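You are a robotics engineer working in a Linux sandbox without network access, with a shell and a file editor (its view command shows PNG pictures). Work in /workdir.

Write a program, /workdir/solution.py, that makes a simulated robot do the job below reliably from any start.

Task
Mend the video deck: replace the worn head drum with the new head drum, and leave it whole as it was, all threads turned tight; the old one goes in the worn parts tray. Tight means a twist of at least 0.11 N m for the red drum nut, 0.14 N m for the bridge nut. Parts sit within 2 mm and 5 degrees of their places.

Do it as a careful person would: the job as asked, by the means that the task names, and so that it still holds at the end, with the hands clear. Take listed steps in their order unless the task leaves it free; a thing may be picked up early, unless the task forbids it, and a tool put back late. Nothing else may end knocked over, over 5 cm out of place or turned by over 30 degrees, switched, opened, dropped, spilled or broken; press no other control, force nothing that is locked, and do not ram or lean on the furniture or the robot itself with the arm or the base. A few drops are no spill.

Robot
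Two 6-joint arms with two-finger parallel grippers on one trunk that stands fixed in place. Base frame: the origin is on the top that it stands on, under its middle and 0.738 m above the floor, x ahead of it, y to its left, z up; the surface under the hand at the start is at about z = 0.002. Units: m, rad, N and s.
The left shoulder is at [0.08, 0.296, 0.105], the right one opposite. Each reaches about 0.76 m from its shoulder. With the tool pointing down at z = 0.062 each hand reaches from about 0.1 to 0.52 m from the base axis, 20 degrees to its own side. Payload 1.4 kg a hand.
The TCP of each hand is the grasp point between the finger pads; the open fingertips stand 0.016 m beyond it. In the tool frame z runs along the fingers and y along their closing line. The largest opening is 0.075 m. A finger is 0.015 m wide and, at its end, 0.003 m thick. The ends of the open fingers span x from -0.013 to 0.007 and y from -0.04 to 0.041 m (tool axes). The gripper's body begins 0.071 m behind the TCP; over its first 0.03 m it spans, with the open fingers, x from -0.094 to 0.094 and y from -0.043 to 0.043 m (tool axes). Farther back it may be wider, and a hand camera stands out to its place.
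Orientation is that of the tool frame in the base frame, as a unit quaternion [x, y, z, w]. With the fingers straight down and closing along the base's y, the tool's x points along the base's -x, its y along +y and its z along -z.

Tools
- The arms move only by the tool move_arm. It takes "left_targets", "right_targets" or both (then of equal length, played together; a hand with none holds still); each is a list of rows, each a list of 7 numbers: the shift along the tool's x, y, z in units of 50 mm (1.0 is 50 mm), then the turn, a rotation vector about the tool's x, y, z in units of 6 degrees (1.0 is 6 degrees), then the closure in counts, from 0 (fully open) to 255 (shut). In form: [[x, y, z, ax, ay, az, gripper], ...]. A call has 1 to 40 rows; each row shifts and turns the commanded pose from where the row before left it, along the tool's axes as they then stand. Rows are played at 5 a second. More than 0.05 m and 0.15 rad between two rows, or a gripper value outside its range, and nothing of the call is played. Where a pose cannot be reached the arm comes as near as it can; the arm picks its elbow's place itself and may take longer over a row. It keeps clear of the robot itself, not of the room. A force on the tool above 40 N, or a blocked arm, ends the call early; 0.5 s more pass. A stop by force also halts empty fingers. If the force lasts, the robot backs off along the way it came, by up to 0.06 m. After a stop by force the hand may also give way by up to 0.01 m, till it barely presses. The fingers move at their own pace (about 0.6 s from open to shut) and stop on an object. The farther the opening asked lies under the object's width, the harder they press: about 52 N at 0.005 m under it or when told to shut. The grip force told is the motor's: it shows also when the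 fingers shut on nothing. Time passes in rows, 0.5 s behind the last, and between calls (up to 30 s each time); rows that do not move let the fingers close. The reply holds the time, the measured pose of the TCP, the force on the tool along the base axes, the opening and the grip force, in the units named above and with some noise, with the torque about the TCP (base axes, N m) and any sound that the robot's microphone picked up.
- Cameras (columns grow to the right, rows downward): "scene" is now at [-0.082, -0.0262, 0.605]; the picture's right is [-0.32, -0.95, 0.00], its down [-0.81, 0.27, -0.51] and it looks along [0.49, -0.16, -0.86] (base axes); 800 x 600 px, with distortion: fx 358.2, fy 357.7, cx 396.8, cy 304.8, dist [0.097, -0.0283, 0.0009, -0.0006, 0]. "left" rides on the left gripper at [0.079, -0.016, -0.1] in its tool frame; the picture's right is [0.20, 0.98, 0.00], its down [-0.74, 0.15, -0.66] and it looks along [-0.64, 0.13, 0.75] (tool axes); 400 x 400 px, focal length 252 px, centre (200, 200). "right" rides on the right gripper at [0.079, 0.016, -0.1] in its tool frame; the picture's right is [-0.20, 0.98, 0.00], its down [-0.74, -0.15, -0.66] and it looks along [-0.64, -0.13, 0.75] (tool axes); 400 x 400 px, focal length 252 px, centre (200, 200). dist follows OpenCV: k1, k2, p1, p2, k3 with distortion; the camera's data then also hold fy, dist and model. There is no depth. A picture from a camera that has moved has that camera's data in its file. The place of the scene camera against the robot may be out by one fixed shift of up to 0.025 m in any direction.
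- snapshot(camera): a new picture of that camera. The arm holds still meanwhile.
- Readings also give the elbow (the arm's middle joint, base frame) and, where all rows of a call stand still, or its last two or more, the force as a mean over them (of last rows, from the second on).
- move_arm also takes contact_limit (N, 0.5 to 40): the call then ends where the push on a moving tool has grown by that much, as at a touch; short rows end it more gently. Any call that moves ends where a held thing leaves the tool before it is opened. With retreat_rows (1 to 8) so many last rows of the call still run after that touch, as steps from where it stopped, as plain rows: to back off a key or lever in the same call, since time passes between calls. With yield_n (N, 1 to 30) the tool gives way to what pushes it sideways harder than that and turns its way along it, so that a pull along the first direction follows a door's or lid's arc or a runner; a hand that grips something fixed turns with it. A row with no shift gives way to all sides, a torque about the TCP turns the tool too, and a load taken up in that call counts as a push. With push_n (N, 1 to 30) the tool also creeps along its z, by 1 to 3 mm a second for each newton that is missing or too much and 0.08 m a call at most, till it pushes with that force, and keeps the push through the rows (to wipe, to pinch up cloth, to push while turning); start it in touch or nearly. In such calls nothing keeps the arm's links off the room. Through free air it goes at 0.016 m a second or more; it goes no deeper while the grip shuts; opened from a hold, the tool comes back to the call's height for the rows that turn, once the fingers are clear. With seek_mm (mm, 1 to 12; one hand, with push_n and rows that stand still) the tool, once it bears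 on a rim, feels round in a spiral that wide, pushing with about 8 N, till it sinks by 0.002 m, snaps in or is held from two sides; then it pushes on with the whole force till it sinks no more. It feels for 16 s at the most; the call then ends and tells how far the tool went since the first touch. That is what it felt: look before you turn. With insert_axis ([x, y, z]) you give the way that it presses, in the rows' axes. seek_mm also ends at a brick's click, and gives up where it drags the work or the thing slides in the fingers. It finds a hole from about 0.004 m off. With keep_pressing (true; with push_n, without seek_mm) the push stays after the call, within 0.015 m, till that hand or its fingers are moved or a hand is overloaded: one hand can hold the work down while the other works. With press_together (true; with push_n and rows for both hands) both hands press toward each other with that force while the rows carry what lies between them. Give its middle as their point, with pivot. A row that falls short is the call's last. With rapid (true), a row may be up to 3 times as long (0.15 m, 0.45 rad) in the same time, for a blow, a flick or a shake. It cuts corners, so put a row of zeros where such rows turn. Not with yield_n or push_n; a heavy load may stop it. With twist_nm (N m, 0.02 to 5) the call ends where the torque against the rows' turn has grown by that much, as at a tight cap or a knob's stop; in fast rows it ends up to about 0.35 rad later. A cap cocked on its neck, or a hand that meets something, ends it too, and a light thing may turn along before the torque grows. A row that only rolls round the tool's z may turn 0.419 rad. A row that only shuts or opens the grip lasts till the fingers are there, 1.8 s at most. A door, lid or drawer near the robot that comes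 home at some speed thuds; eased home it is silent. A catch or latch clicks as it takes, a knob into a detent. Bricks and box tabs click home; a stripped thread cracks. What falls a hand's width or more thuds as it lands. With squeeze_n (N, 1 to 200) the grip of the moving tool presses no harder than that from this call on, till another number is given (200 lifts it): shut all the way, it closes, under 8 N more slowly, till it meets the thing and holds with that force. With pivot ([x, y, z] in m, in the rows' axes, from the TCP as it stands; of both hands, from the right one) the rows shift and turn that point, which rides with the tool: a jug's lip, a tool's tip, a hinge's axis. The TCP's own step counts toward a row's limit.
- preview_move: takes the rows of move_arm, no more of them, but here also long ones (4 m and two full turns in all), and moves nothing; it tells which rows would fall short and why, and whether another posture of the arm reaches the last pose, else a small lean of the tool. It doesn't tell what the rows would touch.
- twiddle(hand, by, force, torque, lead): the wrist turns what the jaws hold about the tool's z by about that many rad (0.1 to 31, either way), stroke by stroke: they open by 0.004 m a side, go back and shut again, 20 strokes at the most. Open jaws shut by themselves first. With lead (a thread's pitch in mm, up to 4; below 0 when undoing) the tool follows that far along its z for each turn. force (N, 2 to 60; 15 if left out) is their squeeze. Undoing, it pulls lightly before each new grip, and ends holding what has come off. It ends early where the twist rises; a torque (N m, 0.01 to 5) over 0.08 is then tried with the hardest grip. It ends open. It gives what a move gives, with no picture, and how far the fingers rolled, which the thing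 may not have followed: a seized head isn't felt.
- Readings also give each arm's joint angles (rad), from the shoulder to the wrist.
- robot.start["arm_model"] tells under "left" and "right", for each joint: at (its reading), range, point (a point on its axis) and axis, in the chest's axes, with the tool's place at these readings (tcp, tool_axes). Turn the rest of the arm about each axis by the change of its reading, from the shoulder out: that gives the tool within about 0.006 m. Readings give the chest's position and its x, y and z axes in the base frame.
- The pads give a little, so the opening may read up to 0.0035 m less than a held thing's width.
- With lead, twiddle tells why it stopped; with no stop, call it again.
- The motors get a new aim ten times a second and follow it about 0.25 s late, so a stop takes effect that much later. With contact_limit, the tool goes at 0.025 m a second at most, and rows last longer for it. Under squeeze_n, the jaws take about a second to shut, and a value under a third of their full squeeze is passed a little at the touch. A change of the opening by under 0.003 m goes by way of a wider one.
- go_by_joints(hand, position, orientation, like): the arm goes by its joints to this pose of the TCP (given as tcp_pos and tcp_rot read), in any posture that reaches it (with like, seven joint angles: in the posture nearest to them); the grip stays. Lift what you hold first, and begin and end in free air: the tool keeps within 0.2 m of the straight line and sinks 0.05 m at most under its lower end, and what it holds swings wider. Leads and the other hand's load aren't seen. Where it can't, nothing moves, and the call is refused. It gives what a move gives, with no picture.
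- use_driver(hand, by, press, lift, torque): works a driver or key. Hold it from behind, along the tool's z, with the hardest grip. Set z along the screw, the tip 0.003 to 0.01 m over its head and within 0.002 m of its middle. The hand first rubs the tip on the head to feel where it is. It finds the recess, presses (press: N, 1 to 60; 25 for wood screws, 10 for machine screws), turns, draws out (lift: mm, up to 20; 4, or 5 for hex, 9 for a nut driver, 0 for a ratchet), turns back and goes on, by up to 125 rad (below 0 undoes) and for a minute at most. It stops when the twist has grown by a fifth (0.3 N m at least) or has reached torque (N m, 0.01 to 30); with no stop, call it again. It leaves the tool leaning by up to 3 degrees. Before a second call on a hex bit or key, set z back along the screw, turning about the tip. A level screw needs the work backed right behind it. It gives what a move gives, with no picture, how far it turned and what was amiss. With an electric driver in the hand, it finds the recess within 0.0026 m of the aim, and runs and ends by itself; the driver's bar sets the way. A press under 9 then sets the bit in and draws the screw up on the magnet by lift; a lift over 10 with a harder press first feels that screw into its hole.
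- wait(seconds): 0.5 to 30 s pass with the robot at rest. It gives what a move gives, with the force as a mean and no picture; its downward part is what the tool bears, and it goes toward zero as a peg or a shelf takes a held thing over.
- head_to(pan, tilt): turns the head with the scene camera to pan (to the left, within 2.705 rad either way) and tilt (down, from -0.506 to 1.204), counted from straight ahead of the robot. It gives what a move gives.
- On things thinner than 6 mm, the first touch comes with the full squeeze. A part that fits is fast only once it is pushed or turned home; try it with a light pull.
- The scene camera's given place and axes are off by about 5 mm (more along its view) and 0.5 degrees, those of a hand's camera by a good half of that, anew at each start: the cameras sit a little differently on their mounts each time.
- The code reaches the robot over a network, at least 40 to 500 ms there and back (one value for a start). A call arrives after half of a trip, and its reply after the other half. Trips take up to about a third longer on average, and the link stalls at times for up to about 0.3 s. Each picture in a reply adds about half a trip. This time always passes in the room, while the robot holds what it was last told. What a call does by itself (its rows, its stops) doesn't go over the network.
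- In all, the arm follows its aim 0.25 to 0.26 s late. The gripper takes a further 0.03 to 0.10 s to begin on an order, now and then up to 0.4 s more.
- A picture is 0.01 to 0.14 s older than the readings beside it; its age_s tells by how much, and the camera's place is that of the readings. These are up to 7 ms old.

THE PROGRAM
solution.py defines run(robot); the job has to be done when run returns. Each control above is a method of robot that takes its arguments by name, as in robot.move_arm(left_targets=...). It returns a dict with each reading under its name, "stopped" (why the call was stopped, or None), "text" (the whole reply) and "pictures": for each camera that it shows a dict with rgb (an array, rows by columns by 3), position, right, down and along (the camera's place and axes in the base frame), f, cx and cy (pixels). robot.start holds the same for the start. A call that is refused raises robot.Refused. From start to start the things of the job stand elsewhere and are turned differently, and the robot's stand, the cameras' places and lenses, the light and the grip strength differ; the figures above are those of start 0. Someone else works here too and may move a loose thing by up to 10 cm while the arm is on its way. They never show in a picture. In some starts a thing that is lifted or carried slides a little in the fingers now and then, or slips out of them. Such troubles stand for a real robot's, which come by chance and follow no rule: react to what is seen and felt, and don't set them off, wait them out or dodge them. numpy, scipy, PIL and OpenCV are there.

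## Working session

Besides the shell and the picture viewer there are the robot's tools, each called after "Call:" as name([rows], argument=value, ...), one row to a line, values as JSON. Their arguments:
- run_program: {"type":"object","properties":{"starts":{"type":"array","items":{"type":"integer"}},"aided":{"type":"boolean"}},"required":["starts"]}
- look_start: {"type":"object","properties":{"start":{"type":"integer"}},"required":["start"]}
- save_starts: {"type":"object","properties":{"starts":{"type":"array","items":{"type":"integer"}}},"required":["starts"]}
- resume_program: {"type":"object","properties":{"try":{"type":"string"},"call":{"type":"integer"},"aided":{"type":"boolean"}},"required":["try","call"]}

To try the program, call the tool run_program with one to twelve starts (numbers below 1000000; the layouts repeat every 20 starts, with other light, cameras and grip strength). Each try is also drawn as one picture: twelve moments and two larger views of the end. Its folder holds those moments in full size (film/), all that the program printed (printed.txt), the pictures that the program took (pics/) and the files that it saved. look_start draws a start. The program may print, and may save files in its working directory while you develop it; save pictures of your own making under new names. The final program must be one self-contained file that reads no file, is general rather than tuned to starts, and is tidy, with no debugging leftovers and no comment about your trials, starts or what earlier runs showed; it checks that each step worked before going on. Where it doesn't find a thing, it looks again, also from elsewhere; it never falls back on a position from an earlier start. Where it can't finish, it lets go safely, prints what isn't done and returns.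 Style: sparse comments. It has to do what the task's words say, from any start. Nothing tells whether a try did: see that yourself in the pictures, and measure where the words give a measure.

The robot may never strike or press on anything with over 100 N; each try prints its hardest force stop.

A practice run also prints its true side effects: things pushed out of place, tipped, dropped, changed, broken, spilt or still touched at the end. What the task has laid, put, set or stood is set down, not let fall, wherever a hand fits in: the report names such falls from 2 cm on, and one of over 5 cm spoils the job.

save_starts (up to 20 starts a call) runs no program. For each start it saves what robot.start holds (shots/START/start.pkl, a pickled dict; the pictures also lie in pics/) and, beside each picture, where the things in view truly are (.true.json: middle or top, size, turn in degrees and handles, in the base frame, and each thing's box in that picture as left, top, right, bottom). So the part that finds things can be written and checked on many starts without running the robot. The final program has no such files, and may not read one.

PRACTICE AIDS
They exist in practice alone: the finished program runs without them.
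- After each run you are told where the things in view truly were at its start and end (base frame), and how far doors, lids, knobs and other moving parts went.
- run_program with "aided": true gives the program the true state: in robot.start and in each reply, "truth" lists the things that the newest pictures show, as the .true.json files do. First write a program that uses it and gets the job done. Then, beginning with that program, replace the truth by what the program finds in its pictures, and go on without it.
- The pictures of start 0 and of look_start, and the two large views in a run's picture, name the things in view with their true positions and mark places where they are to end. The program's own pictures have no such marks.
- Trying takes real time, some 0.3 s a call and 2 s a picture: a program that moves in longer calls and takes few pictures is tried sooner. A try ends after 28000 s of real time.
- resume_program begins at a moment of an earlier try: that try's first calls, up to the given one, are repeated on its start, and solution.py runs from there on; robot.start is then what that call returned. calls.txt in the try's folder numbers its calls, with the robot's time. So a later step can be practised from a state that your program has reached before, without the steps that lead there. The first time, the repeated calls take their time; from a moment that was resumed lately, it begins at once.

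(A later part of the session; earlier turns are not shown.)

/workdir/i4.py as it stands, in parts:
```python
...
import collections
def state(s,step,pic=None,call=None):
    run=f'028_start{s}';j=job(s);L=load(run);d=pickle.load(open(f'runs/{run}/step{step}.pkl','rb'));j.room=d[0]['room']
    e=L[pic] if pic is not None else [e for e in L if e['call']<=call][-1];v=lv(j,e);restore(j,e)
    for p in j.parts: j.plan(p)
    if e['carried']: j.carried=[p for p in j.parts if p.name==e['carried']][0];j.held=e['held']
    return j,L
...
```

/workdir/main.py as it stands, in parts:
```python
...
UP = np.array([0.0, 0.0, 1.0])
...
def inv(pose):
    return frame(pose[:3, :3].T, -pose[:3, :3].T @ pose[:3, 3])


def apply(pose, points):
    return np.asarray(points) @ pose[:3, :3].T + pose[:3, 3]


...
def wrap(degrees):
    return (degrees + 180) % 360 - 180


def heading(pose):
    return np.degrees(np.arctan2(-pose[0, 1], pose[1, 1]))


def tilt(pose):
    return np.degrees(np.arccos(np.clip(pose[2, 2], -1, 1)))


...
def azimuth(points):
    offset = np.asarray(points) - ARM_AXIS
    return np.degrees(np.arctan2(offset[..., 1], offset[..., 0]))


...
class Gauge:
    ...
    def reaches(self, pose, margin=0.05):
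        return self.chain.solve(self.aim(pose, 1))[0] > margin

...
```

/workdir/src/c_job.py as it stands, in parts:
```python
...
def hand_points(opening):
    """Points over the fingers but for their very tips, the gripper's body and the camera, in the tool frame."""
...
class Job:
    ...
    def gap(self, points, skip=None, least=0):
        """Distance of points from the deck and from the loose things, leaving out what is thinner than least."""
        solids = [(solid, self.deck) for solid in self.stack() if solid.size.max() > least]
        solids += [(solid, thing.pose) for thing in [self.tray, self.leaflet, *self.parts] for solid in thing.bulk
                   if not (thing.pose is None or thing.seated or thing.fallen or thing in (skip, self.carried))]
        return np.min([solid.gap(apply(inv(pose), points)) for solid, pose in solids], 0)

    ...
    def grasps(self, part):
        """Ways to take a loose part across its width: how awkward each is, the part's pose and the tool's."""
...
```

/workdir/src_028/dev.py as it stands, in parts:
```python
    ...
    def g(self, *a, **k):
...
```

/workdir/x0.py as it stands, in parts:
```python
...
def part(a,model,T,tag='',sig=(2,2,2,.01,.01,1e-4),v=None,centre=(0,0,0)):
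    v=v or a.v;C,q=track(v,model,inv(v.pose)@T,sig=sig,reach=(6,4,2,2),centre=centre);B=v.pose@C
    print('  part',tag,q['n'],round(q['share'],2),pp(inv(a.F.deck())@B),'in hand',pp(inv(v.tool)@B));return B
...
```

Call:
run_program(starts=[81,83,84,85,86,87,88,89,90,91,93,96], aided=true)

```text
start 81: the program ran to its end; ended at 1916 s after 861 calls; force stops 0; side effects: none; picture: runs/029_start81/film.png
truly, at the start (base frame, m): video deck middle [0.407, -0.25, 0.056], turned -60.0 degrees; new head drum middle [0.542, -0.39, 0.022], turned -114.0 degrees; drum rotor middle [0.429, -0.237, 0.071], turned -60.0 degrees; earth bridge middle [0.429, -0.237, 0.097], turned -60.0 degrees; red drum nut middle [0.429, -0.237, 0.083], turned -60.0 degrees; bridge nut middle [0.397, -0.182, 0.11], turned -60.0 degrees; bridge nut middle [0.461, -0.293, 0.11], turned -60.0 degrees; worn head drum middle [0.429, -0.237, 0.055], turned -60.0 degrees; worn parts tray top [0.266, -0.004, 0.006], turned -64.0 degrees; drum pad middle [0.588, -0.391, 0.007], turned -74.0 degrees; worn parts tray middle [0.266, -0.004, 0.017], turned -64.0 degrees; video deck leaflet middle [0.557, 0.052, 0.135], turned -49.0 degrees
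truly, at the end (base frame, m): video deck middle [0.408, -0.25, 0.056], turned -59.0 degrees; new head drum middle [0.429, -0.237, 0.055], turned 175.0 degrees; drum rotor middle [0.429, -0.237, 0.071], turned 60.0 degrees; earth bridge middle [0.429, -0.237, 0.097], turned -59.0 degrees; bridge nut middle [0.397, -0.182, 0.11], turned 65.0 degrees; bridge nut middle [0.462, -0.292, 0.11], turned -60.0 degrees; worn head drum middle [0.267, -0.002, 0.017], turned 27.0 degrees; worn parts tray top [0.266, -0.004, 0.006], turned -64.0 degrees; worn parts tray middle [0.266, -0.004, 0.017], turned -64.0 degrees; video deck leaflet middle [0.557, 0.052, 0.135], turned -49.0 degrees
all steps done
mishaps: ['injected slip call 135', 'injected slip call 313', 'injected slip call 487', 'the second bridge nut has been moved call 680']

start 83: the program ran to its end; ended at 1743 s after 807 calls; force stops 0; side effects: none; picture: runs/029_start83/film.png
truly, at the start (base frame, m): video deck middle [0.413, -0.254, 0.056], turned -34.0 degrees; new head drum middle [0.704, -0.327, 0.019], turned 38.0 degrees; drum rotor middle [0.427, -0.233, 0.071], turned -34.0 degrees; earth bridge middle [0.427, -0.233, 0.097], turned -34.0 degrees; red drum nut middle [0.427, -0.233, 0.083], turned -34.0 degrees; bridge nut middle [0.374, -0.198, 0.11], turned -34.0 degrees; bridge nut middle [0.48, -0.269, 0.11], turned -34.0 degrees; worn head drum middle [0.427, -0.233, 0.055], turned -34.0 degrees; worn parts tray top [0.227, -0.09, 0.006], turned -70.0 degrees; drum pad middle [0.641, -0.32, 0.007], turned -17.0 degrees; worn parts tray middle [0.227, -0.09, 0.017], turned -70.0 degrees; video deck leaflet middle [0.617, -0.013, 0.135], turned -49.0 degrees
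truly, at the end (base frame, m): video deck middle [0.414, -0.254, 0.056], turned -34.0 degrees; new head drum middle [0.427, -0.233, 0.055], turned 93.0 degrees; drum rotor middle [0.427, -0.233, 0.071], turned -114.0 degrees; earth bridge middle [0.428, -0.233, 0.097], turned -34.0 degrees; bridge nut middle [0.375, -0.198, 0.11], turned 88.0 degrees; bridge nut middle [0.481, -0.269, 0.11], turned -111.0 degrees; worn head drum middle [0.228, -0.087, 0.017], turned 19.0 degrees; worn parts tray top [0.227, -0.09, 0.006], turned -70.0 degrees; worn parts tray middle [0.227, -0.09, 0.017], turned -70.0 degrees; video deck leaflet middle [0.617, -0.013, 0.135], turned -49.0 degrees
all steps done
mishaps: ['injected slip call 113', 'injected slip call 256', 'injected slip call 517']

start 84: the program ran to its end; ended at 2545 s after 818 calls; force stops 0; side effects: none; picture: runs/029_start84/film.png
truly, at the start (base frame, m): video deck middle [0.42, -0.255, 0.056], turned -51.0 degrees; new head drum middle [0.498, -0.531, 0.013], turned -160.0 degrees; drum rotor middle [0.439, -0.239, 0.071], turned -51.0 degrees; earth bridge middle [0.439, -0.239, 0.097], turned -51.0 degrees; red drum nut middle [0.439, -0.239, 0.083], turned -51.0 degrees; bridge nut middle [0.399, -0.189, 0.11], turned -51.0 degrees; bridge nut middle [0.479, -0.289, 0.11], turned -51.0 degrees; worn head drum middle [0.439, -0.239, 0.055], turned -51.0 degrees; worn parts tray top [0.289, 0.007, 0.006], turned -28.0 degrees; drum pad middle [0.552, -0.413, 0.007], turned -45.0 degrees; worn parts tray middle [0.289, 0.007, 0.017], turned -28.0 degrees; video deck leaflet middle [0.671, -0.142, 0.135], turned -48.0 degrees
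truly, at the end (base frame, m): video deck middle [0.42, -0.255, 0.056], turned -51.0 degrees; earth bridge middle [0.413, -0.3, 0.044], turned -51.0 degrees; red drum nut middle [0.458, -0.316, 0.038], turned 43.0 degrees; bridge nut middle [0.329, -0.359, 0.009], turned -21.0 degrees; bridge nut middle [0.291, -0.398, 0.007], turned 71.0 degrees; worn head drum middle [0.288, 0.009, 0.017], turned 62.0 degrees; worn parts tray top [0.289, 0.007, 0.006], turned -28.0 degrees; drum pad middle [0.552, -0.413, 0.007], turned -45.0 degrees; worn parts tray middle [0.289, 0.007, 0.017], turned -28.0 degrees; video deck leaflet middle [0.671, -0.142, 0.135], turned -48.0 degrees
GAVE UP in gather what has fallen the fingers cannot get at the bridge
mishaps: ['the arm stopped: stopped in row 1 (right hand): the held thing left the tool; the commanded pose is now the measured one call 107', 'injected slip call 172', 'the fingers cannot get at the bridge call 195', 'the fingers cannot get at the bridge call 217', 'injected slip call 252', 'the arm stopped: out of reach call 452', 'the arm stopped: out of reach call 652', 'the fingers cannot get at the bridge call 730', 'the fingers cannot get at the bridge call 752', 'the fingers cannot get at the bridge call 774', 'the fingers cannot get at the bridge call 796', 'the fingers cannot get at the bridge call 818']

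start 85: the program ran to its end; ended at 1789 s after 887 calls; force stops 0; side effects: none; picture: runs/029_start85/film.png
truly, at the start (base frame, m): video deck middle [0.412, -0.239, 0.056], turned -52.0 degrees; new head drum middle [0.658, -0.338, 0.013], turned 59.0 degrees; drum rotor middle [0.432, -0.224, 0.071], turned -52.0 degrees; earth bridge middle [0.432, -0.224, 0.097], turned -52.0 degrees; red drum nut middle [0.432, -0.224, 0.083], turned -52.0 degrees; bridge nut middle [0.393, -0.173, 0.11], turned -52.0 degrees; bridge nut middle [0.471, -0.275, 0.11], turned -52.0 degrees; worn head drum middle [0.432, -0.224, 0.055], turned -52.0 degrees; worn parts tray top [0.2, -0.088, 0.006], turned -15.0 degrees; drum pad middle [0.552, -0.413, 0.007], turned -45.0 degrees; video deck leaflet middle [0.563, -0.037, 0.135], turned -42.0 degrees; worn parts tray middle [0.2, -0.088, 0.017], turned -15.0 degrees
truly, at the end (base frame, m): video deck middle [0.41, -0.24, 0.056], turned -52.0 degrees; new head drum middle [0.43, -0.224, 0.055], turned 125.0 degrees; drum rotor middle [0.43, -0.225, 0.071], turned 136.0 degrees; earth bridge middle [0.43, -0.225, 0.097], turned -52.0 degrees; bridge nut middle [0.391, -0.174, 0.11], turned 135.0 degrees; bridge nut middle [0.469, -0.275, 0.11], turned 53.0 degrees; worn head drum middle [0.193, -0.088, 0.017], turned 75.0 degrees; worn parts tray top [0.196, -0.087, 0.006], turned -15.0 degrees; worn parts tray middle [0.196, -0.087, 0.017], turned -15.0 degrees; video deck leaflet middle [0.563, -0.037, 0.135], turned -42.0 degrees
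all steps done
mishaps: ['injected slip call 68', 'injected slip call 253', 'injected slip call 467', 'the second bridge nut has been moved call 720']

start 86: the program ran to its end; ended at 1780 s after 887 calls; force stops 0; side effects: none; picture: runs/029_start86/film.png
truly, at the start (base frame, m): video deck middle [0.385, -0.245, 0.056], turned -41.0 degrees; new head drum middle [0.537, -0.407, 0.019], turned 132.0 degrees; drum rotor middle [0.402, -0.226, 0.071], turned -41.0 degrees; earth bridge middle [0.402, -0.226, 0.097], turned -41.0 degrees; red drum nut middle [0.402, -0.226, 0.083], turned -41.0 degrees; bridge nut middle [0.353, -0.184, 0.11], turned -41.0 degrees; bridge nut middle [0.45, -0.268, 0.11], turned -41.0 degrees; worn head drum middle [0.402, -0.226, 0.055], turned -41.0 degrees; worn parts tray top [0.216, -0.06, 0.006], turned -35.0 degrees; drum pad middle [0.57, -0.352, 0.007], turned -42.0 degrees; worn parts tray middle [0.216, -0.06, 0.017], turned -35.0 degrees; video deck leaflet middle [0.508, 0.021, 0.135], turned -53.0 degrees
truly, at the end (base frame, m): video deck middle [0.386, -0.245, 0.056], turned -41.0 degrees; new head drum middle [0.402, -0.226, 0.055], turned 40.0 degrees; drum rotor middle [0.402, -0.226, 0.071], turned 38.0 degrees; earth bridge middle [0.402, -0.226, 0.097], turned -42.0 degrees; bridge nut middle [0.354, -0.184, 0.11], turned -18.0 degrees; bridge nut middle [0.45, -0.269, 0.11], turned -27.0 degrees; worn head drum middle [0.218, -0.061, 0.017], turned 55.0 degrees; worn parts tray top [0.216, -0.06, 0.006], turned -35.0 degrees; video deck leaflet middle [0.508, 0.021, 0.135], turned -53.0 degrees; worn parts tray middle [0.216, -0.06, 0.017], turned -35.0 degrees
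all steps done
mishaps: ['injected slip call 108', 'injected slip call 284', 'injected slip call 410', 'the arm stopped: out of reach call 768']

start 87: the program ran to its end; ended at 1680 s after 780 calls; force stops 0; side effects: none; picture: runs/029_start87/film.png
truly, at the start (base frame, m): video deck middle [0.424, -0.238, 0.056], turned -71.0 degrees; new head drum middle [0.385, -0.516, 0.011], turned 176.0 degrees; drum rotor middle [0.447, -0.229, 0.071], turned -71.0 degrees; earth bridge middle [0.447, -0.229, 0.097], turned -71.0 degrees; red drum nut middle [0.447, -0.229, 0.083], turned -71.0 degrees; bridge nut middle [0.426, -0.169, 0.11], turned -71.0 degrees; bridge nut middle [0.468, -0.29, 0.11], turned -71.0 degrees; worn head drum middle [0.447, -0.229, 0.055], turned -71.0 degrees; worn parts tray top [0.243, -0.077, 0.006], turned -50.0 degrees; drum pad middle [0.552, -0.413, 0.007], turned -45.0 degrees; worn parts tray middle [0.243, -0.077, 0.017], turned -50.0 degrees; video deck leaflet middle [0.592, -0.053, 0.135], turned -44.0 degrees
truly, at the end (base frame, m): video deck middle [0.424, -0.237, 0.056], turned -71.0 degrees; new head drum middle [0.448, -0.229, 0.055], turned 147.0 degrees; drum rotor middle [0.448, -0.229, 0.071], turned -111.0 degrees; earth bridge middle [0.448, -0.23, 0.097], turned -71.0 degrees; red drum nut middle [0.448, -0.229, 0.083], turned -74.0 degrees; bridge nut middle [0.427, -0.168, 0.11], turned -129.0 degrees; bridge nut middle [0.469, -0.29, 0.11], turned -143.0 degrees; worn head drum middle [0.249, -0.078, 0.017], turned 40.0 degrees; worn parts tray top [0.243, -0.077, 0.006], turned -50.0 degrees; worn parts tray middle [0.243, -0.077, 0.017], turned -50.0 degrees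; video deck leaflet middle [0.592, -0.053, 0.135], turned -44.0 degrees
all steps done
mishaps: ['injected slip call 74', 'injected slip call 214', 'injected slip call 468']

start 88: the program ran to its end; ended at 1944 s after 901 calls; force stops 0; side effects: none; picture: runs/029_start88/film.png
truly, at the start (base frame, m): video deck middle [0.42, -0.242, 0.056], turned -70.0 degrees; drum rotor middle [0.443, -0.234, 0.071], turned -70.0 degrees; earth bridge middle [0.443, -0.234, 0.097], turned -70.0 degrees; red drum nut middle [0.443, -0.234, 0.083], turned -70.0 degrees; bridge nut middle [0.422, -0.173, 0.11], turned -70.0 degrees; bridge nut middle [0.465, -0.294, 0.11], turned -70.0 degrees; worn head drum middle [0.443, -0.234, 0.055], turned -70.0 degrees; worn parts tray top [0.256, -0.063, 0.006], turned -31.0 degrees; drum pad middle [0.562, -0.417, 0.007], turned -47.0 degrees; worn parts tray middle [0.256, -0.063, 0.017], turned -31.0 degrees; video deck leaflet middle [0.576, -0.013, 0.135], turned -42.0 degrees
truly, at the end (base frame, m): video deck middle [0.421, -0.242, 0.056], turned -70.0 degrees; new head drum middle [0.445, -0.233, 0.055], turned 132.0 degrees; drum rotor middle [0.445, -0.233, 0.071], turned 90.0 degrees; earth bridge middle [0.445, -0.233, 0.097], turned -71.0 degrees; red drum nut middle [0.445, -0.233, 0.083], turned -150.0 degrees; bridge nut middle [0.423, -0.173, 0.11], turned -46.0 degrees; bridge nut middle [0.467, -0.293, 0.11], turned -159.0 degrees; worn head drum middle [0.262, -0.062, 0.017], turned 58.0 degrees; worn parts tray top [0.256, -0.063, 0.006], turned -31.0 degrees; video deck leaflet middle [0.576, -0.013, 0.135], turned -42.0 degrees; worn parts tray middle [0.256, -0.063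, 0.017], turned -31.0 degrees
all steps done
mishaps: ['the second bridge nut is not where it was laid call 116', 'the second bridge nut is not where it was laid call 147', 'injected slip call 193', 'injected slip call 272', 'injected slip call 551']

start 89: the program ran to its end; ended at 2199 s after 952 calls; force stops 0; side effects: none; picture: runs/029_start89/film.png
truly, at the start (base frame, m): video deck middle [0.368, -0.225, 0.056], turned -67.0 degrees; new head drum middle [0.605, -0.332, 0.022], turned -149.0 degrees; drum rotor middle [0.391, -0.216, 0.071], turned -67.0 degrees; earth bridge middle [0.391, -0.216, 0.097], turned -67.0 degrees; red drum nut middle [0.391, -0.216, 0.083], turned -67.0 degrees; bridge nut middle [0.367, -0.157, 0.11], turned -67.0 degrees; bridge nut middle [0.416, -0.275, 0.11], turned -67.0 degrees; worn head drum middle [0.391, -0.216, 0.055], turned -67.0 degrees; worn parts tray top [0.188, -0.057, 0.006], turned -35.0 degrees; drum pad middle [0.565, -0.354, 0.007], turned -59.0 degrees; video deck leaflet middle [0.606, -0.095, 0.135], turned -43.0 degrees; worn parts tray middle [0.188, -0.057, 0.017], turned -35.0 degrees
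truly, at the end (base frame, m): video deck middle [0.369, -0.225, 0.056], turned -67.0 degrees; new head drum middle [0.392, -0.215, 0.055], turned 105.0 degrees; drum rotor middle [0.392, -0.215, 0.071], turned 158.0 degrees; earth bridge middle [0.392, -0.215, 0.097], turned -68.0 degrees; bridge nut middle [0.367, -0.157, 0.11], turned -158.0 degrees; bridge nut middle [0.417, -0.275, 0.11], turned -106.0 degrees; worn head drum middle [0.19, -0.059, 0.017], turned 123.0 degrees; worn parts tray top [0.188, -0.057, 0.006], turned -35.0 degrees; worn parts tray middle [0.188, -0.057, 0.017], turned -35.0 degrees
all steps done
mishaps: ['injected slip call 89', 'injected slip call 352', 'injected slip call 513']

start 90: the program ran to its end; ended at 1781 s after 808 calls; force stops 0; side effects: none; picture: runs/029_start90/film.png
truly, at the start (base frame, m): video deck middle [0.325, -0.251, 0.056], turned -34.0 degrees; new head drum middle [0.477, -0.433, 0.018], turned -13.0 degrees; drum rotor middle [0.339, -0.23, 0.071], turned -34.0 degrees; earth bridge middle [0.339, -0.23, 0.097], turned -34.0 degrees; red drum nut middle [0.339, -0.23, 0.083], turned -34.0 degrees; bridge nut middle [0.286, -0.194, 0.11], turned -34.0 degrees; bridge nut middle [0.392, -0.266, 0.11], turned -34.0 degrees; worn head drum middle [0.339, -0.23, 0.055], turned -34.0 degrees; worn parts tray top [0.192, -0.072, 0.006], turned -45.0 degrees; drum pad middle [0.516, -0.377, 0.007], turned -45.0 degrees; worn parts tray middle [0.192, -0.072, 0.017], turned -45.0 degrees; video deck leaflet middle [0.606, -0.056, 0.135], turned -43.0 degrees
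truly, at the end (base frame, m): video deck middle [0.326, -0.25, 0.056], turned -34.0 degrees; new head drum middle [0.34, -0.23, 0.055], turned -77.0 degrees; drum rotor middle [0.34, -0.23, 0.071], turned 6.0 degrees; earth bridge middle [0.34, -0.229, 0.097], turned -34.0 degrees; bridge nut middle [0.287, -0.194, 0.11], turned -9.0 degrees; bridge nut middle [0.393, -0.266, 0.11], turned 32.0 degrees; worn head drum middle [0.195, -0.073, 0.017], turned 45.0 degrees; worn parts tray top [0.192, -0.072, 0.006], turned -45.0 degrees; worn parts tray middle [0.192, -0.072, 0.017], turned -45.0 degrees; video deck leaflet middle [0.606, -0.056, 0.135], turned -43.0 degrees
all steps done
mishaps: ['injected slip call 72', 'injected slip call 242', 'injected slip call 564']

start 91: the program ran to its end; ended at 1972 s after 965 calls; force stops 0; side effects: none; picture: runs/029_start91/film.png
truly, at the start (base frame, m): video deck middle [0.402, -0.188, 0.056], turned -45.0 degrees; new head drum middle [0.579, -0.315, 0.023], turned -26.0 degrees; drum rotor middle [0.419, -0.17, 0.071], turned -45.0 degrees; earth bridge middle [0.419, -0.17, 0.097], turned -45.0 degrees; red drum nut middle [0.419, -0.17, 0.083], turned -45.0 degrees; bridge nut middle [0.374, -0.125, 0.11], turned -45.0 degrees; bridge nut middle [0.465, -0.215, 0.11], turned -45.0 degrees; worn head drum middle [0.419, -0.17, 0.055], turned -45.0 degrees; worn parts tray top [0.153, -0.071, 0.006], turned -41.0 degrees; drum pad middle [0.546, -0.317, 0.007], turned -52.0 degrees; video deck leaflet middle [0.583, -0.047, 0.135], turned -43.0 degrees; worn parts tray middle [0.153, -0.071, 0.017], turned -41.0 degrees
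truly, at the end (base frame, m): video deck middle [0.402, -0.187, 0.056], turned -44.0 degrees; new head drum middle [0.419, -0.169, 0.055], turned 39.0 degrees; drum rotor middle [0.419, -0.17, 0.071], turned 153.0 degrees; earth bridge middle [0.419, -0.169, 0.097], turned -44.0 degrees; bridge nut middle [0.373, -0.124, 0.11], turned -15.0 degrees; bridge nut middle [0.465, -0.214, 0.11], turned -4.0 degrees; worn head drum middle [0.157, -0.069, 0.017], turned 49.0 degrees; worn parts tray top [0.153, -0.071, 0.006], turned -41.0 degrees; worn parts tray middle [0.153, -0.071, 0.017], turned -41.0 degrees; video deck leaflet middle [0.583, -0.047, 0.135], turned -43.0 degrees
all steps done
mishaps: ['injected slip call 143', 'injected slip call 223', 'something keeps the fingers from the drum nut call 265', 'the fingers cannot get at the drum nut call 287', 'injected slip call 528', 'the arm stopped: stopped in row 9 (right hand): the held thing left the tool; the commanded pose is now the measured one call 563']

start 93: the program ran to its end; ended at 1612 s after 805 calls; force stops 1, the hardest at 40 N; side effects: none; picture: runs/029_start93/film.png
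truly, at the start (base frame, m): video deck middle [0.347, -0.277, 0.056], turned -34.0 degrees; new head drum middle [0.485, -0.472, 0.013], turned -137.0 degrees; drum rotor middle [0.361, -0.256, 0.071], turned -34.0 degrees; earth bridge middle [0.361, -0.256, 0.097], turned -34.0 degrees; bridge nut middle [0.308, -0.22, 0.11], turned -34.0 degrees; bridge nut middle [0.414, -0.293, 0.11], turned -37.0 degrees; worn head drum middle [0.361, -0.256, 0.055], turned -34.0 degrees; worn parts tray top [0.135, -0.125, 0.006], turned -57.0 degrees; drum pad middle [0.516, -0.378, 0.007], turned -45.0 degrees; video deck leaflet middle [0.514, -0.044, 0.135], turned -38.0 degrees; worn parts tray middle [0.135, -0.125, 0.017], turned -57.0 degrees
truly, at the end (base frame, m): video deck middle [0.347, -0.277, 0.056], turned -35.0 degrees; new head drum middle [0.361, -0.256, 0.055], turned -152.0 degrees; drum rotor middle [0.362, -0.257, 0.071], turned -75.0 degrees; earth bridge middle [0.361, -0.256, 0.097], turned -35.0 degrees; bridge nut middle [0.309, -0.22, 0.11], turned -117.0 degrees; bridge nut middle [0.414, -0.293, 0.11], turned -50.0 degrees; worn head drum middle [0.15, -0.118, 0.017], turned 33.0 degrees; worn parts tray top [0.135, -0.125, 0.006], turned -57.0 degrees; video deck leaflet middle [0.514, -0.044, 0.135], turned -38.0 degrees; worn parts tray middle [0.135, -0.125, 0.017], turned -57.0 degrees
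all steps done
mishaps: ['injected slip call 73', 'the arm stopped: stopped in row 1 (right hand): the force on the tool passed its limit at 40 N (the readings are from after the stop); the commanded pose is now the measured one call 116', 'injected slip call 260', 'injected slip call 494']

start 96: the program ran to its end; ended at 1788 s after 846 calls; force stops 0; side effects: none; picture: runs/029_start96/film.png
truly, at the start (base frame, m): video deck middle [0.367, -0.21, 0.056], turned -44.0 degrees; new head drum middle [0.361, -0.459, 0.012], turned -65.0 degrees; drum rotor middle [0.385, -0.192, 0.071], turned -44.0 degrees; earth bridge middle [0.385, -0.192, 0.097], turned -44.0 degrees; red drum nut middle [0.385, -0.192, 0.083], turned -44.0 degrees; bridge nut middle [0.339, -0.147, 0.11], turned -44.0 degrees; bridge nut middle [0.431, -0.236, 0.11], turned -44.0 degrees; worn head drum middle [0.385, -0.192, 0.055], turned -44.0 degrees; worn parts tray top [0.164, -0.067, 0.006], turned -63.0 degrees; drum pad middle [0.516, -0.378, 0.007], turned -45.0 degrees; video deck leaflet middle [0.618, -0.132, 0.135], turned -48.0 degrees; worn parts tray middle [0.164, -0.067, 0.017], turned -63.0 degrees
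truly, at the end (base frame, m): video deck middle [0.366, -0.209, 0.056], turned -43.0 degrees; new head drum middle [0.383, -0.191, 0.055], turned -78.0 degrees; drum rotor middle [0.383, -0.191, 0.071], turned -2.0 degrees; earth bridge middle [0.383, -0.191, 0.097], turned -43.0 degrees; bridge nut middle [0.337, -0.147, 0.11], turned 60.0 degrees; bridge nut middle [0.43, -0.235, 0.11], turned -20.0 degrees; worn head drum middle [0.164, -0.067, 0.017], turned 27.0 degrees; worn parts tray top [0.164, -0.067, 0.006], turned -63.0 degrees; worn parts tray middle [0.164, -0.067, 0.017], turned -63.0 degrees
all steps done
mishaps: ['injected slip call 128', 'injected slip call 209', 'injected slip call 417', 'the rotor slipped out call 454', 'the arm stopped: stopped in row 1 (right hand): the held thing left the tool; the commanded pose is now the measured one call 492']
```

```bash
cd /workdir; c(){ grep -B$3 -m1 "MISHAP.* call $2\$" runs/029_start$1/out.txt | grep -v "\[pic" | sed -E 's/^ +//; s/ +/ /g; s/lag\[[^]]*\]\[[^]]*\] //; s/Mz[-0-9.]* //' | cut -c1-170; echo; }; declare -f c > c.sh; c 84 452 4; c 86 768 5; c 88 116 22 | grep -E "check_grip|sight|choose_spot|c11[1-6]"; c 88 147 40 | grep -E "check_grip|carry|sight|choose_spot"; grep -E "HUNT" runs/029_start84/out.txt | sed -E 's/^ +//; s/ +/ /g' | cut -c1-120 | head -7
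```

```text
tumbled drum nut wide False [326.3 -51.4 15.9] t106 s0.42 m14 | [326.4 -51.7 16.4] t75 s0.44 m12 | [322.6 -54.8 22.1] t99 s0.40 m10 | [316.9 -64.2 23.9] t99 s0.38 m5
survey 165 70 0
>> right hand out of reach, approached as far as the arm can: row 32 (row 32: the arm would meet the robot's body; short by 0.003 m and 0.017 rad)
c452 t1420.8 n34 deck[-401.3 -146.3 163.5] h4.2 l0.1 F[1.2, 3.9, 3.0] w74.9
!! MISHAP the arm stopped: out of reach call 452

c766 t1562.5 n1 deck[ 67.8 27.9 111.6] h10.1 l4.3 F[-7.4, -1.2, 0.0] w20.7
c767 t1563.3 n1 deck[ 68.1 27.4 111.8] h6.5 l4.4 F[3.6, 1.0, 0.4] w20.7
check_seated second bridge nut
>> right hand out of reach, approached as far as the arm can: row 1 (row 1: the arm can't take that pose from this posture; short by 0.0 m and 0.052 rad)
c768 t1565.1 n1 deck[ 67.8 28. 111.8] h6.6 l4.4 F[0.2, -0.3, 0.6] w36.7
!! MISHAP the arm stopped: out of reach call 768

choose_spot [ 321. -402. 1.] [ 0. 0. -152.3]
check_grip None [0.72, 0.7, 0.0, 0.03] [-4.9 -0.3 18.2] [ 174.5 -1.5 -108.9]
c111 t367.0 n1 deck[ 119.6 -145.7 9.5] h-81.1 l5.8 F[0.6, -0.2, 5.0] w21.1
c112 t368.1 n1 deck[ 119.6 -145.7 9.4] h-81.1 l5.8 F[-0.2, -1.0, 5.5] w21.1
c113 t369.3 n2 deck[ 119.6 -145.8 9.9] h-81.1 l5.8 F[-1.3, 0.4, -0.1] w21.1
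c114 t370.5 n1 deck[ 119.6 -144.8 9.8] h-81.3 l5.7 F[0.3, -0.1, 2.1] w37.1
c115 t372.1 n4 deck[ 117.8 -146.2 35.8] h-81.3 l5.3 F[-1.0, -0.3, -1.1] w37.1
sight second bridge nut False [0.62, 0.83, 0.85, 0.81] guess [ 321.5 -401.5 1.1] -> 
sight second bridge nut True [1.0] guess [ 321.5 -401.5 1.1] -> [ 320.9 -398.5 1.1] [ 0. -0. -152.1]
sight second bridge nut True [0.92] guess [ 320.9 -398.5 1.1] -> [ 321.7 -398.4 1.1] [ -0. 0. -92.1]
sight second bridge nut True [0.85] guess [ 321.7 -398.4 1.1] -> [ 322. -398.7 1.1] [ -0. 0. -92.1]
carry second bridge nut [0.97] [-4. -0. 19.5] [ 174.3 -2.1 -107.9]
check_grip None [1.0, 1.0, 0.0, 0.15] [-4. -0. 19.7] [ 174.3 -2.1 -107.9]
choose_spot [ 321. -402. 1.] [ 0. 0. -153.3]
check_grip None [0.72, 0.72, 0.0, 0.06] [-4. -0. 19.5] [ 174.3 -2.1 -107.9]
sight second bridge nut False [0.63, 0.75, 0.9, 0.73] guess [ 322.3 -401.4 0.9] -> 
HUNT second bridge nut True pics 24-31 [ 290.2 -395. 10.8] t4 seated False TRUE [ 329. -359. 9.] t0 [ 289. -398. 7.] t0
HUNT bridge True pics 41-48 [ 414.3 -294.5 45.6] t46 seated False TRUE [ 413. -299. 44.] t47
HUNT bridge True pics 49-56 [ 414.7 -294.3 44.5] t45 seated False TRUE [ 413. -299. 44.] t47
HUNT bridge True pics 263-270 [ 414.1 -295. 46.1] t45 seated False TRUE [ 413. -300. 44.] t46
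HUNT bridge True pics 271-278 [ 414. -295. 45.8] t45 seated False TRUE [ 413. -300. 44.] t46
HUNT bridge True pics 279-286 [ 414.1 -295.1 46. ] t45 seated False TRUE [ 413. -300. 44.] t46
HUNT bridge True pics 287-294 [ 414. -294.9 45.8] t45 seated False TRUE [ 413. -300. 44.] t46
```

```bash
cd /workdir; . c.sh; c 93 116 32 | grep -E "choose_grasp|sight|^c[0-9]|HUNT" | sed -E 's/deck\[//' | cut -c1-110; c 96 454 16 | grep -E "carry|sight|^c[0-9]|check_grip" | cut -c1-120; sed -i 's/028_start/{RUN}_start/; s/^def state/RUN="028"\ndef state/' i4.py; cat > i9.py <<'E'
import i4
from i4 import *
for run,s,step,k,pic in ('028',66,22,2,112),('028',71,22,2,60),('029',84,7,2,271):
    i4.RUN=run;j,L=state(s,step,pic=pic);part=j.parts[k];j.carried=None;j.worn.seated=False
    for p in j.parts: p.seated=False
    print(s,part.fallen,'on_side',part.on_side,apply(inv(j.deck)@part.pose,part.middle).round(),np.round((inv(j.deck)@part.pose)[:3,:3],2).tolist())
    P=hand_points(part.gape);lee=np.outer(np.where(P[:,2]>-5,3,0),UP);res=[]
    for lean,pose,tool in j.grasps(part):
        askew=abs(wrap(heading(tool)-azimuth(pose[:3,3])))
        if tilt(tool)>118:
            at=apply(tool,P)+lee;g=j.gap(at,part);res.append((round(min(g.min(),at[:,2].min()),1),round(lean),round(askew),round(180-tilt(tool)),P[g.argmin()].round().tolist(),apply(inv(j.deck),at[g.argmin()]).round().tolist(),j.arm.gauge.reaches(tool,.08)))
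    for r in sorted(res,reverse=True)[:2]: print('  ',r)
E
export OMP_NUM_THREADS=1; python3 i9.py | sed 's/np.float64//g; s/np\.//g'
```

```text
c101 t286.4 n4  32.1 -251.1 14.8] h-20.1 l44.8 F[-1.3, 5.9, 3.0] w32.6
c102 t287.3 n1  32.4 -249.7 14.5] h-19.9 l44.8 F[-5.6, 4.7, 10.1] w32.3
c103 t288.1 n1  32.3 -249.8 14.5] h-19.9 l44.8 F[-5.6, 5.4, 10.2] w32.3
c104 t289.0 n1  32.4 -250. 14.4] h-19.8 l44.8 F[-6.8, 6.6, 11.2] w32.3
c105 t289.9 n1  32.3 -250. 14.2] h-19.8 l44.9 F[-6.9, 7.3, 14.7] w32.3
c106 t290.8 n1  32.3 -249.9 14.1] h-20.0 l44.9 F[-8.0, 6.8, 16.6] w32.3
sight first bridge nut True [1.0] guess [ 236.1 -502.3 6.8] -> [ 236.6 -502.8 6.1] [ 39.1 -22. -81.9]
c108 t291.8 n1  32.2 -249.9 13.6] h-19.9 l44.8 F[-9.9, 7.7, 16.8] w32.3
c109 t292.7 n1  32.2 -249.7 13.5] h-19.9 l44.8 F[-10.8, 5.9, 17.3] w32.3
c110 t293.6 n1  32.1 -249.6 12.5] h-19.8 l44.7 F[-9.6, 8.5, 15.5] w32.3
sight first bridge nut True [1.0] guess [ 236.6 -502.8 6.1] -> [ 236.9 -502.5 4.5] [ 39. -21.9 -81.7]
c112 t294.7 n1  31.8 -249.5 11.8] h-19.9 l44.6 F[-13.6, 9.2, 19.0] w32.0
c113 t295.6 n1  33.2 -249.9 12. ] h-19.8 l44.3 F[-10.9, 7.8, 16.7] w32.0
c114 t296.4 n1  33.2 -249.8 11.9] h-20.0 l44.2 F[-12.3, 8.0, 18.8] w32.0
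sight first bridge nut True [1.0] guess [ 236.9 -502.5 4.5] -> [ 237.1 -502.2 3.9] [ 38.7 -21.7 -81.6]
c116 t297.6 n1  40.6 -252.6 14.5] h-19.0 l45.5 F[0.0, 1.7, -1.7] w25.3
c446 t995.3 n1 deck[201.6 -42.7 23.4] h20.1 l53.3 F[2.9, -3.0, 0.5] w52.8
c447 t996.1 n1 deck[203. -43.3 22.9] h20.1 l53.7 F[0.5, -0.6, 2.3] w52.8
c448 t996.9 n1 deck[201.5 -42.3 22.7] h20.1 l54.1 F[0.1, -1.2, 1.3] w52.8
c449 t997.7 n1 deck[199.8 -43.2 22.8] h20.2 l54.1 F[2.8, -0.8, 1.6] w52.8
sight rotor True [0.83] guess [ 476.3 -378.6 23.2] -> [ 476.5 -378.7 24.4] [-179.1 0.5 -159.9]
c451 t999.2 n1 deck[199.6 -43.2 22.9] h19.9 l54.2 F[1.2, -1.9, 1.6] w40.6
carry rotor [0.77] [-2.9 -0.2 8.3] [-0.9 53.6 -0.3]
c453 t1001.1 n4 deck[191.1 -46.9 49. ] h19.8 l52.0 F[-4.6, 1.4, -1.1] w29.3
66 True on_side True [  77. -105.   18.] [[-1.0, 0.01, 0.02], [-0.02, -0.6, -0.8], [0.0, -0.8, 0.6]]
   ((7.7), 191, 152, 43, [-32.0, -19.0, -11.0], [128.0, -70.0, 30.0], False_)
   ((7.7), 59, 152, 43, [-32.0, -19.0, -11.0], [128.0, -70.0, 30.0], False_)
71 True on_side True [ 16. -13.  41.] [[-1.0, -0.0, 0.02], [-0.02, -0.0, -1.0], [0.0, -1.0, 0.0]]
   ((2.8), 161, 121, 44, [-54.0, -33.0, -43.0], [65.0, 22.0, 114.0], False_)
   ((2.8), 69, 121, 44, [-54.0, -33.0, -43.0], [65.0, 22.0, 114.0], False_)
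84 True on_side True [ 31. -34.  45.] [[-1.0, 0.0, -0.0], [-0.0, -0.7, -0.71], [-0.0, -0.71, 0.7]]
   ((0.7), 172, 128, 48, [-34.0, -20.0, -49.0], [-4.0, 26.0, 78.0], False_)
   ((0.7), 32, 128, 48, [-34.0, -20.0, -49.0], [-4.0, 26.0, 78.0], False_)
```

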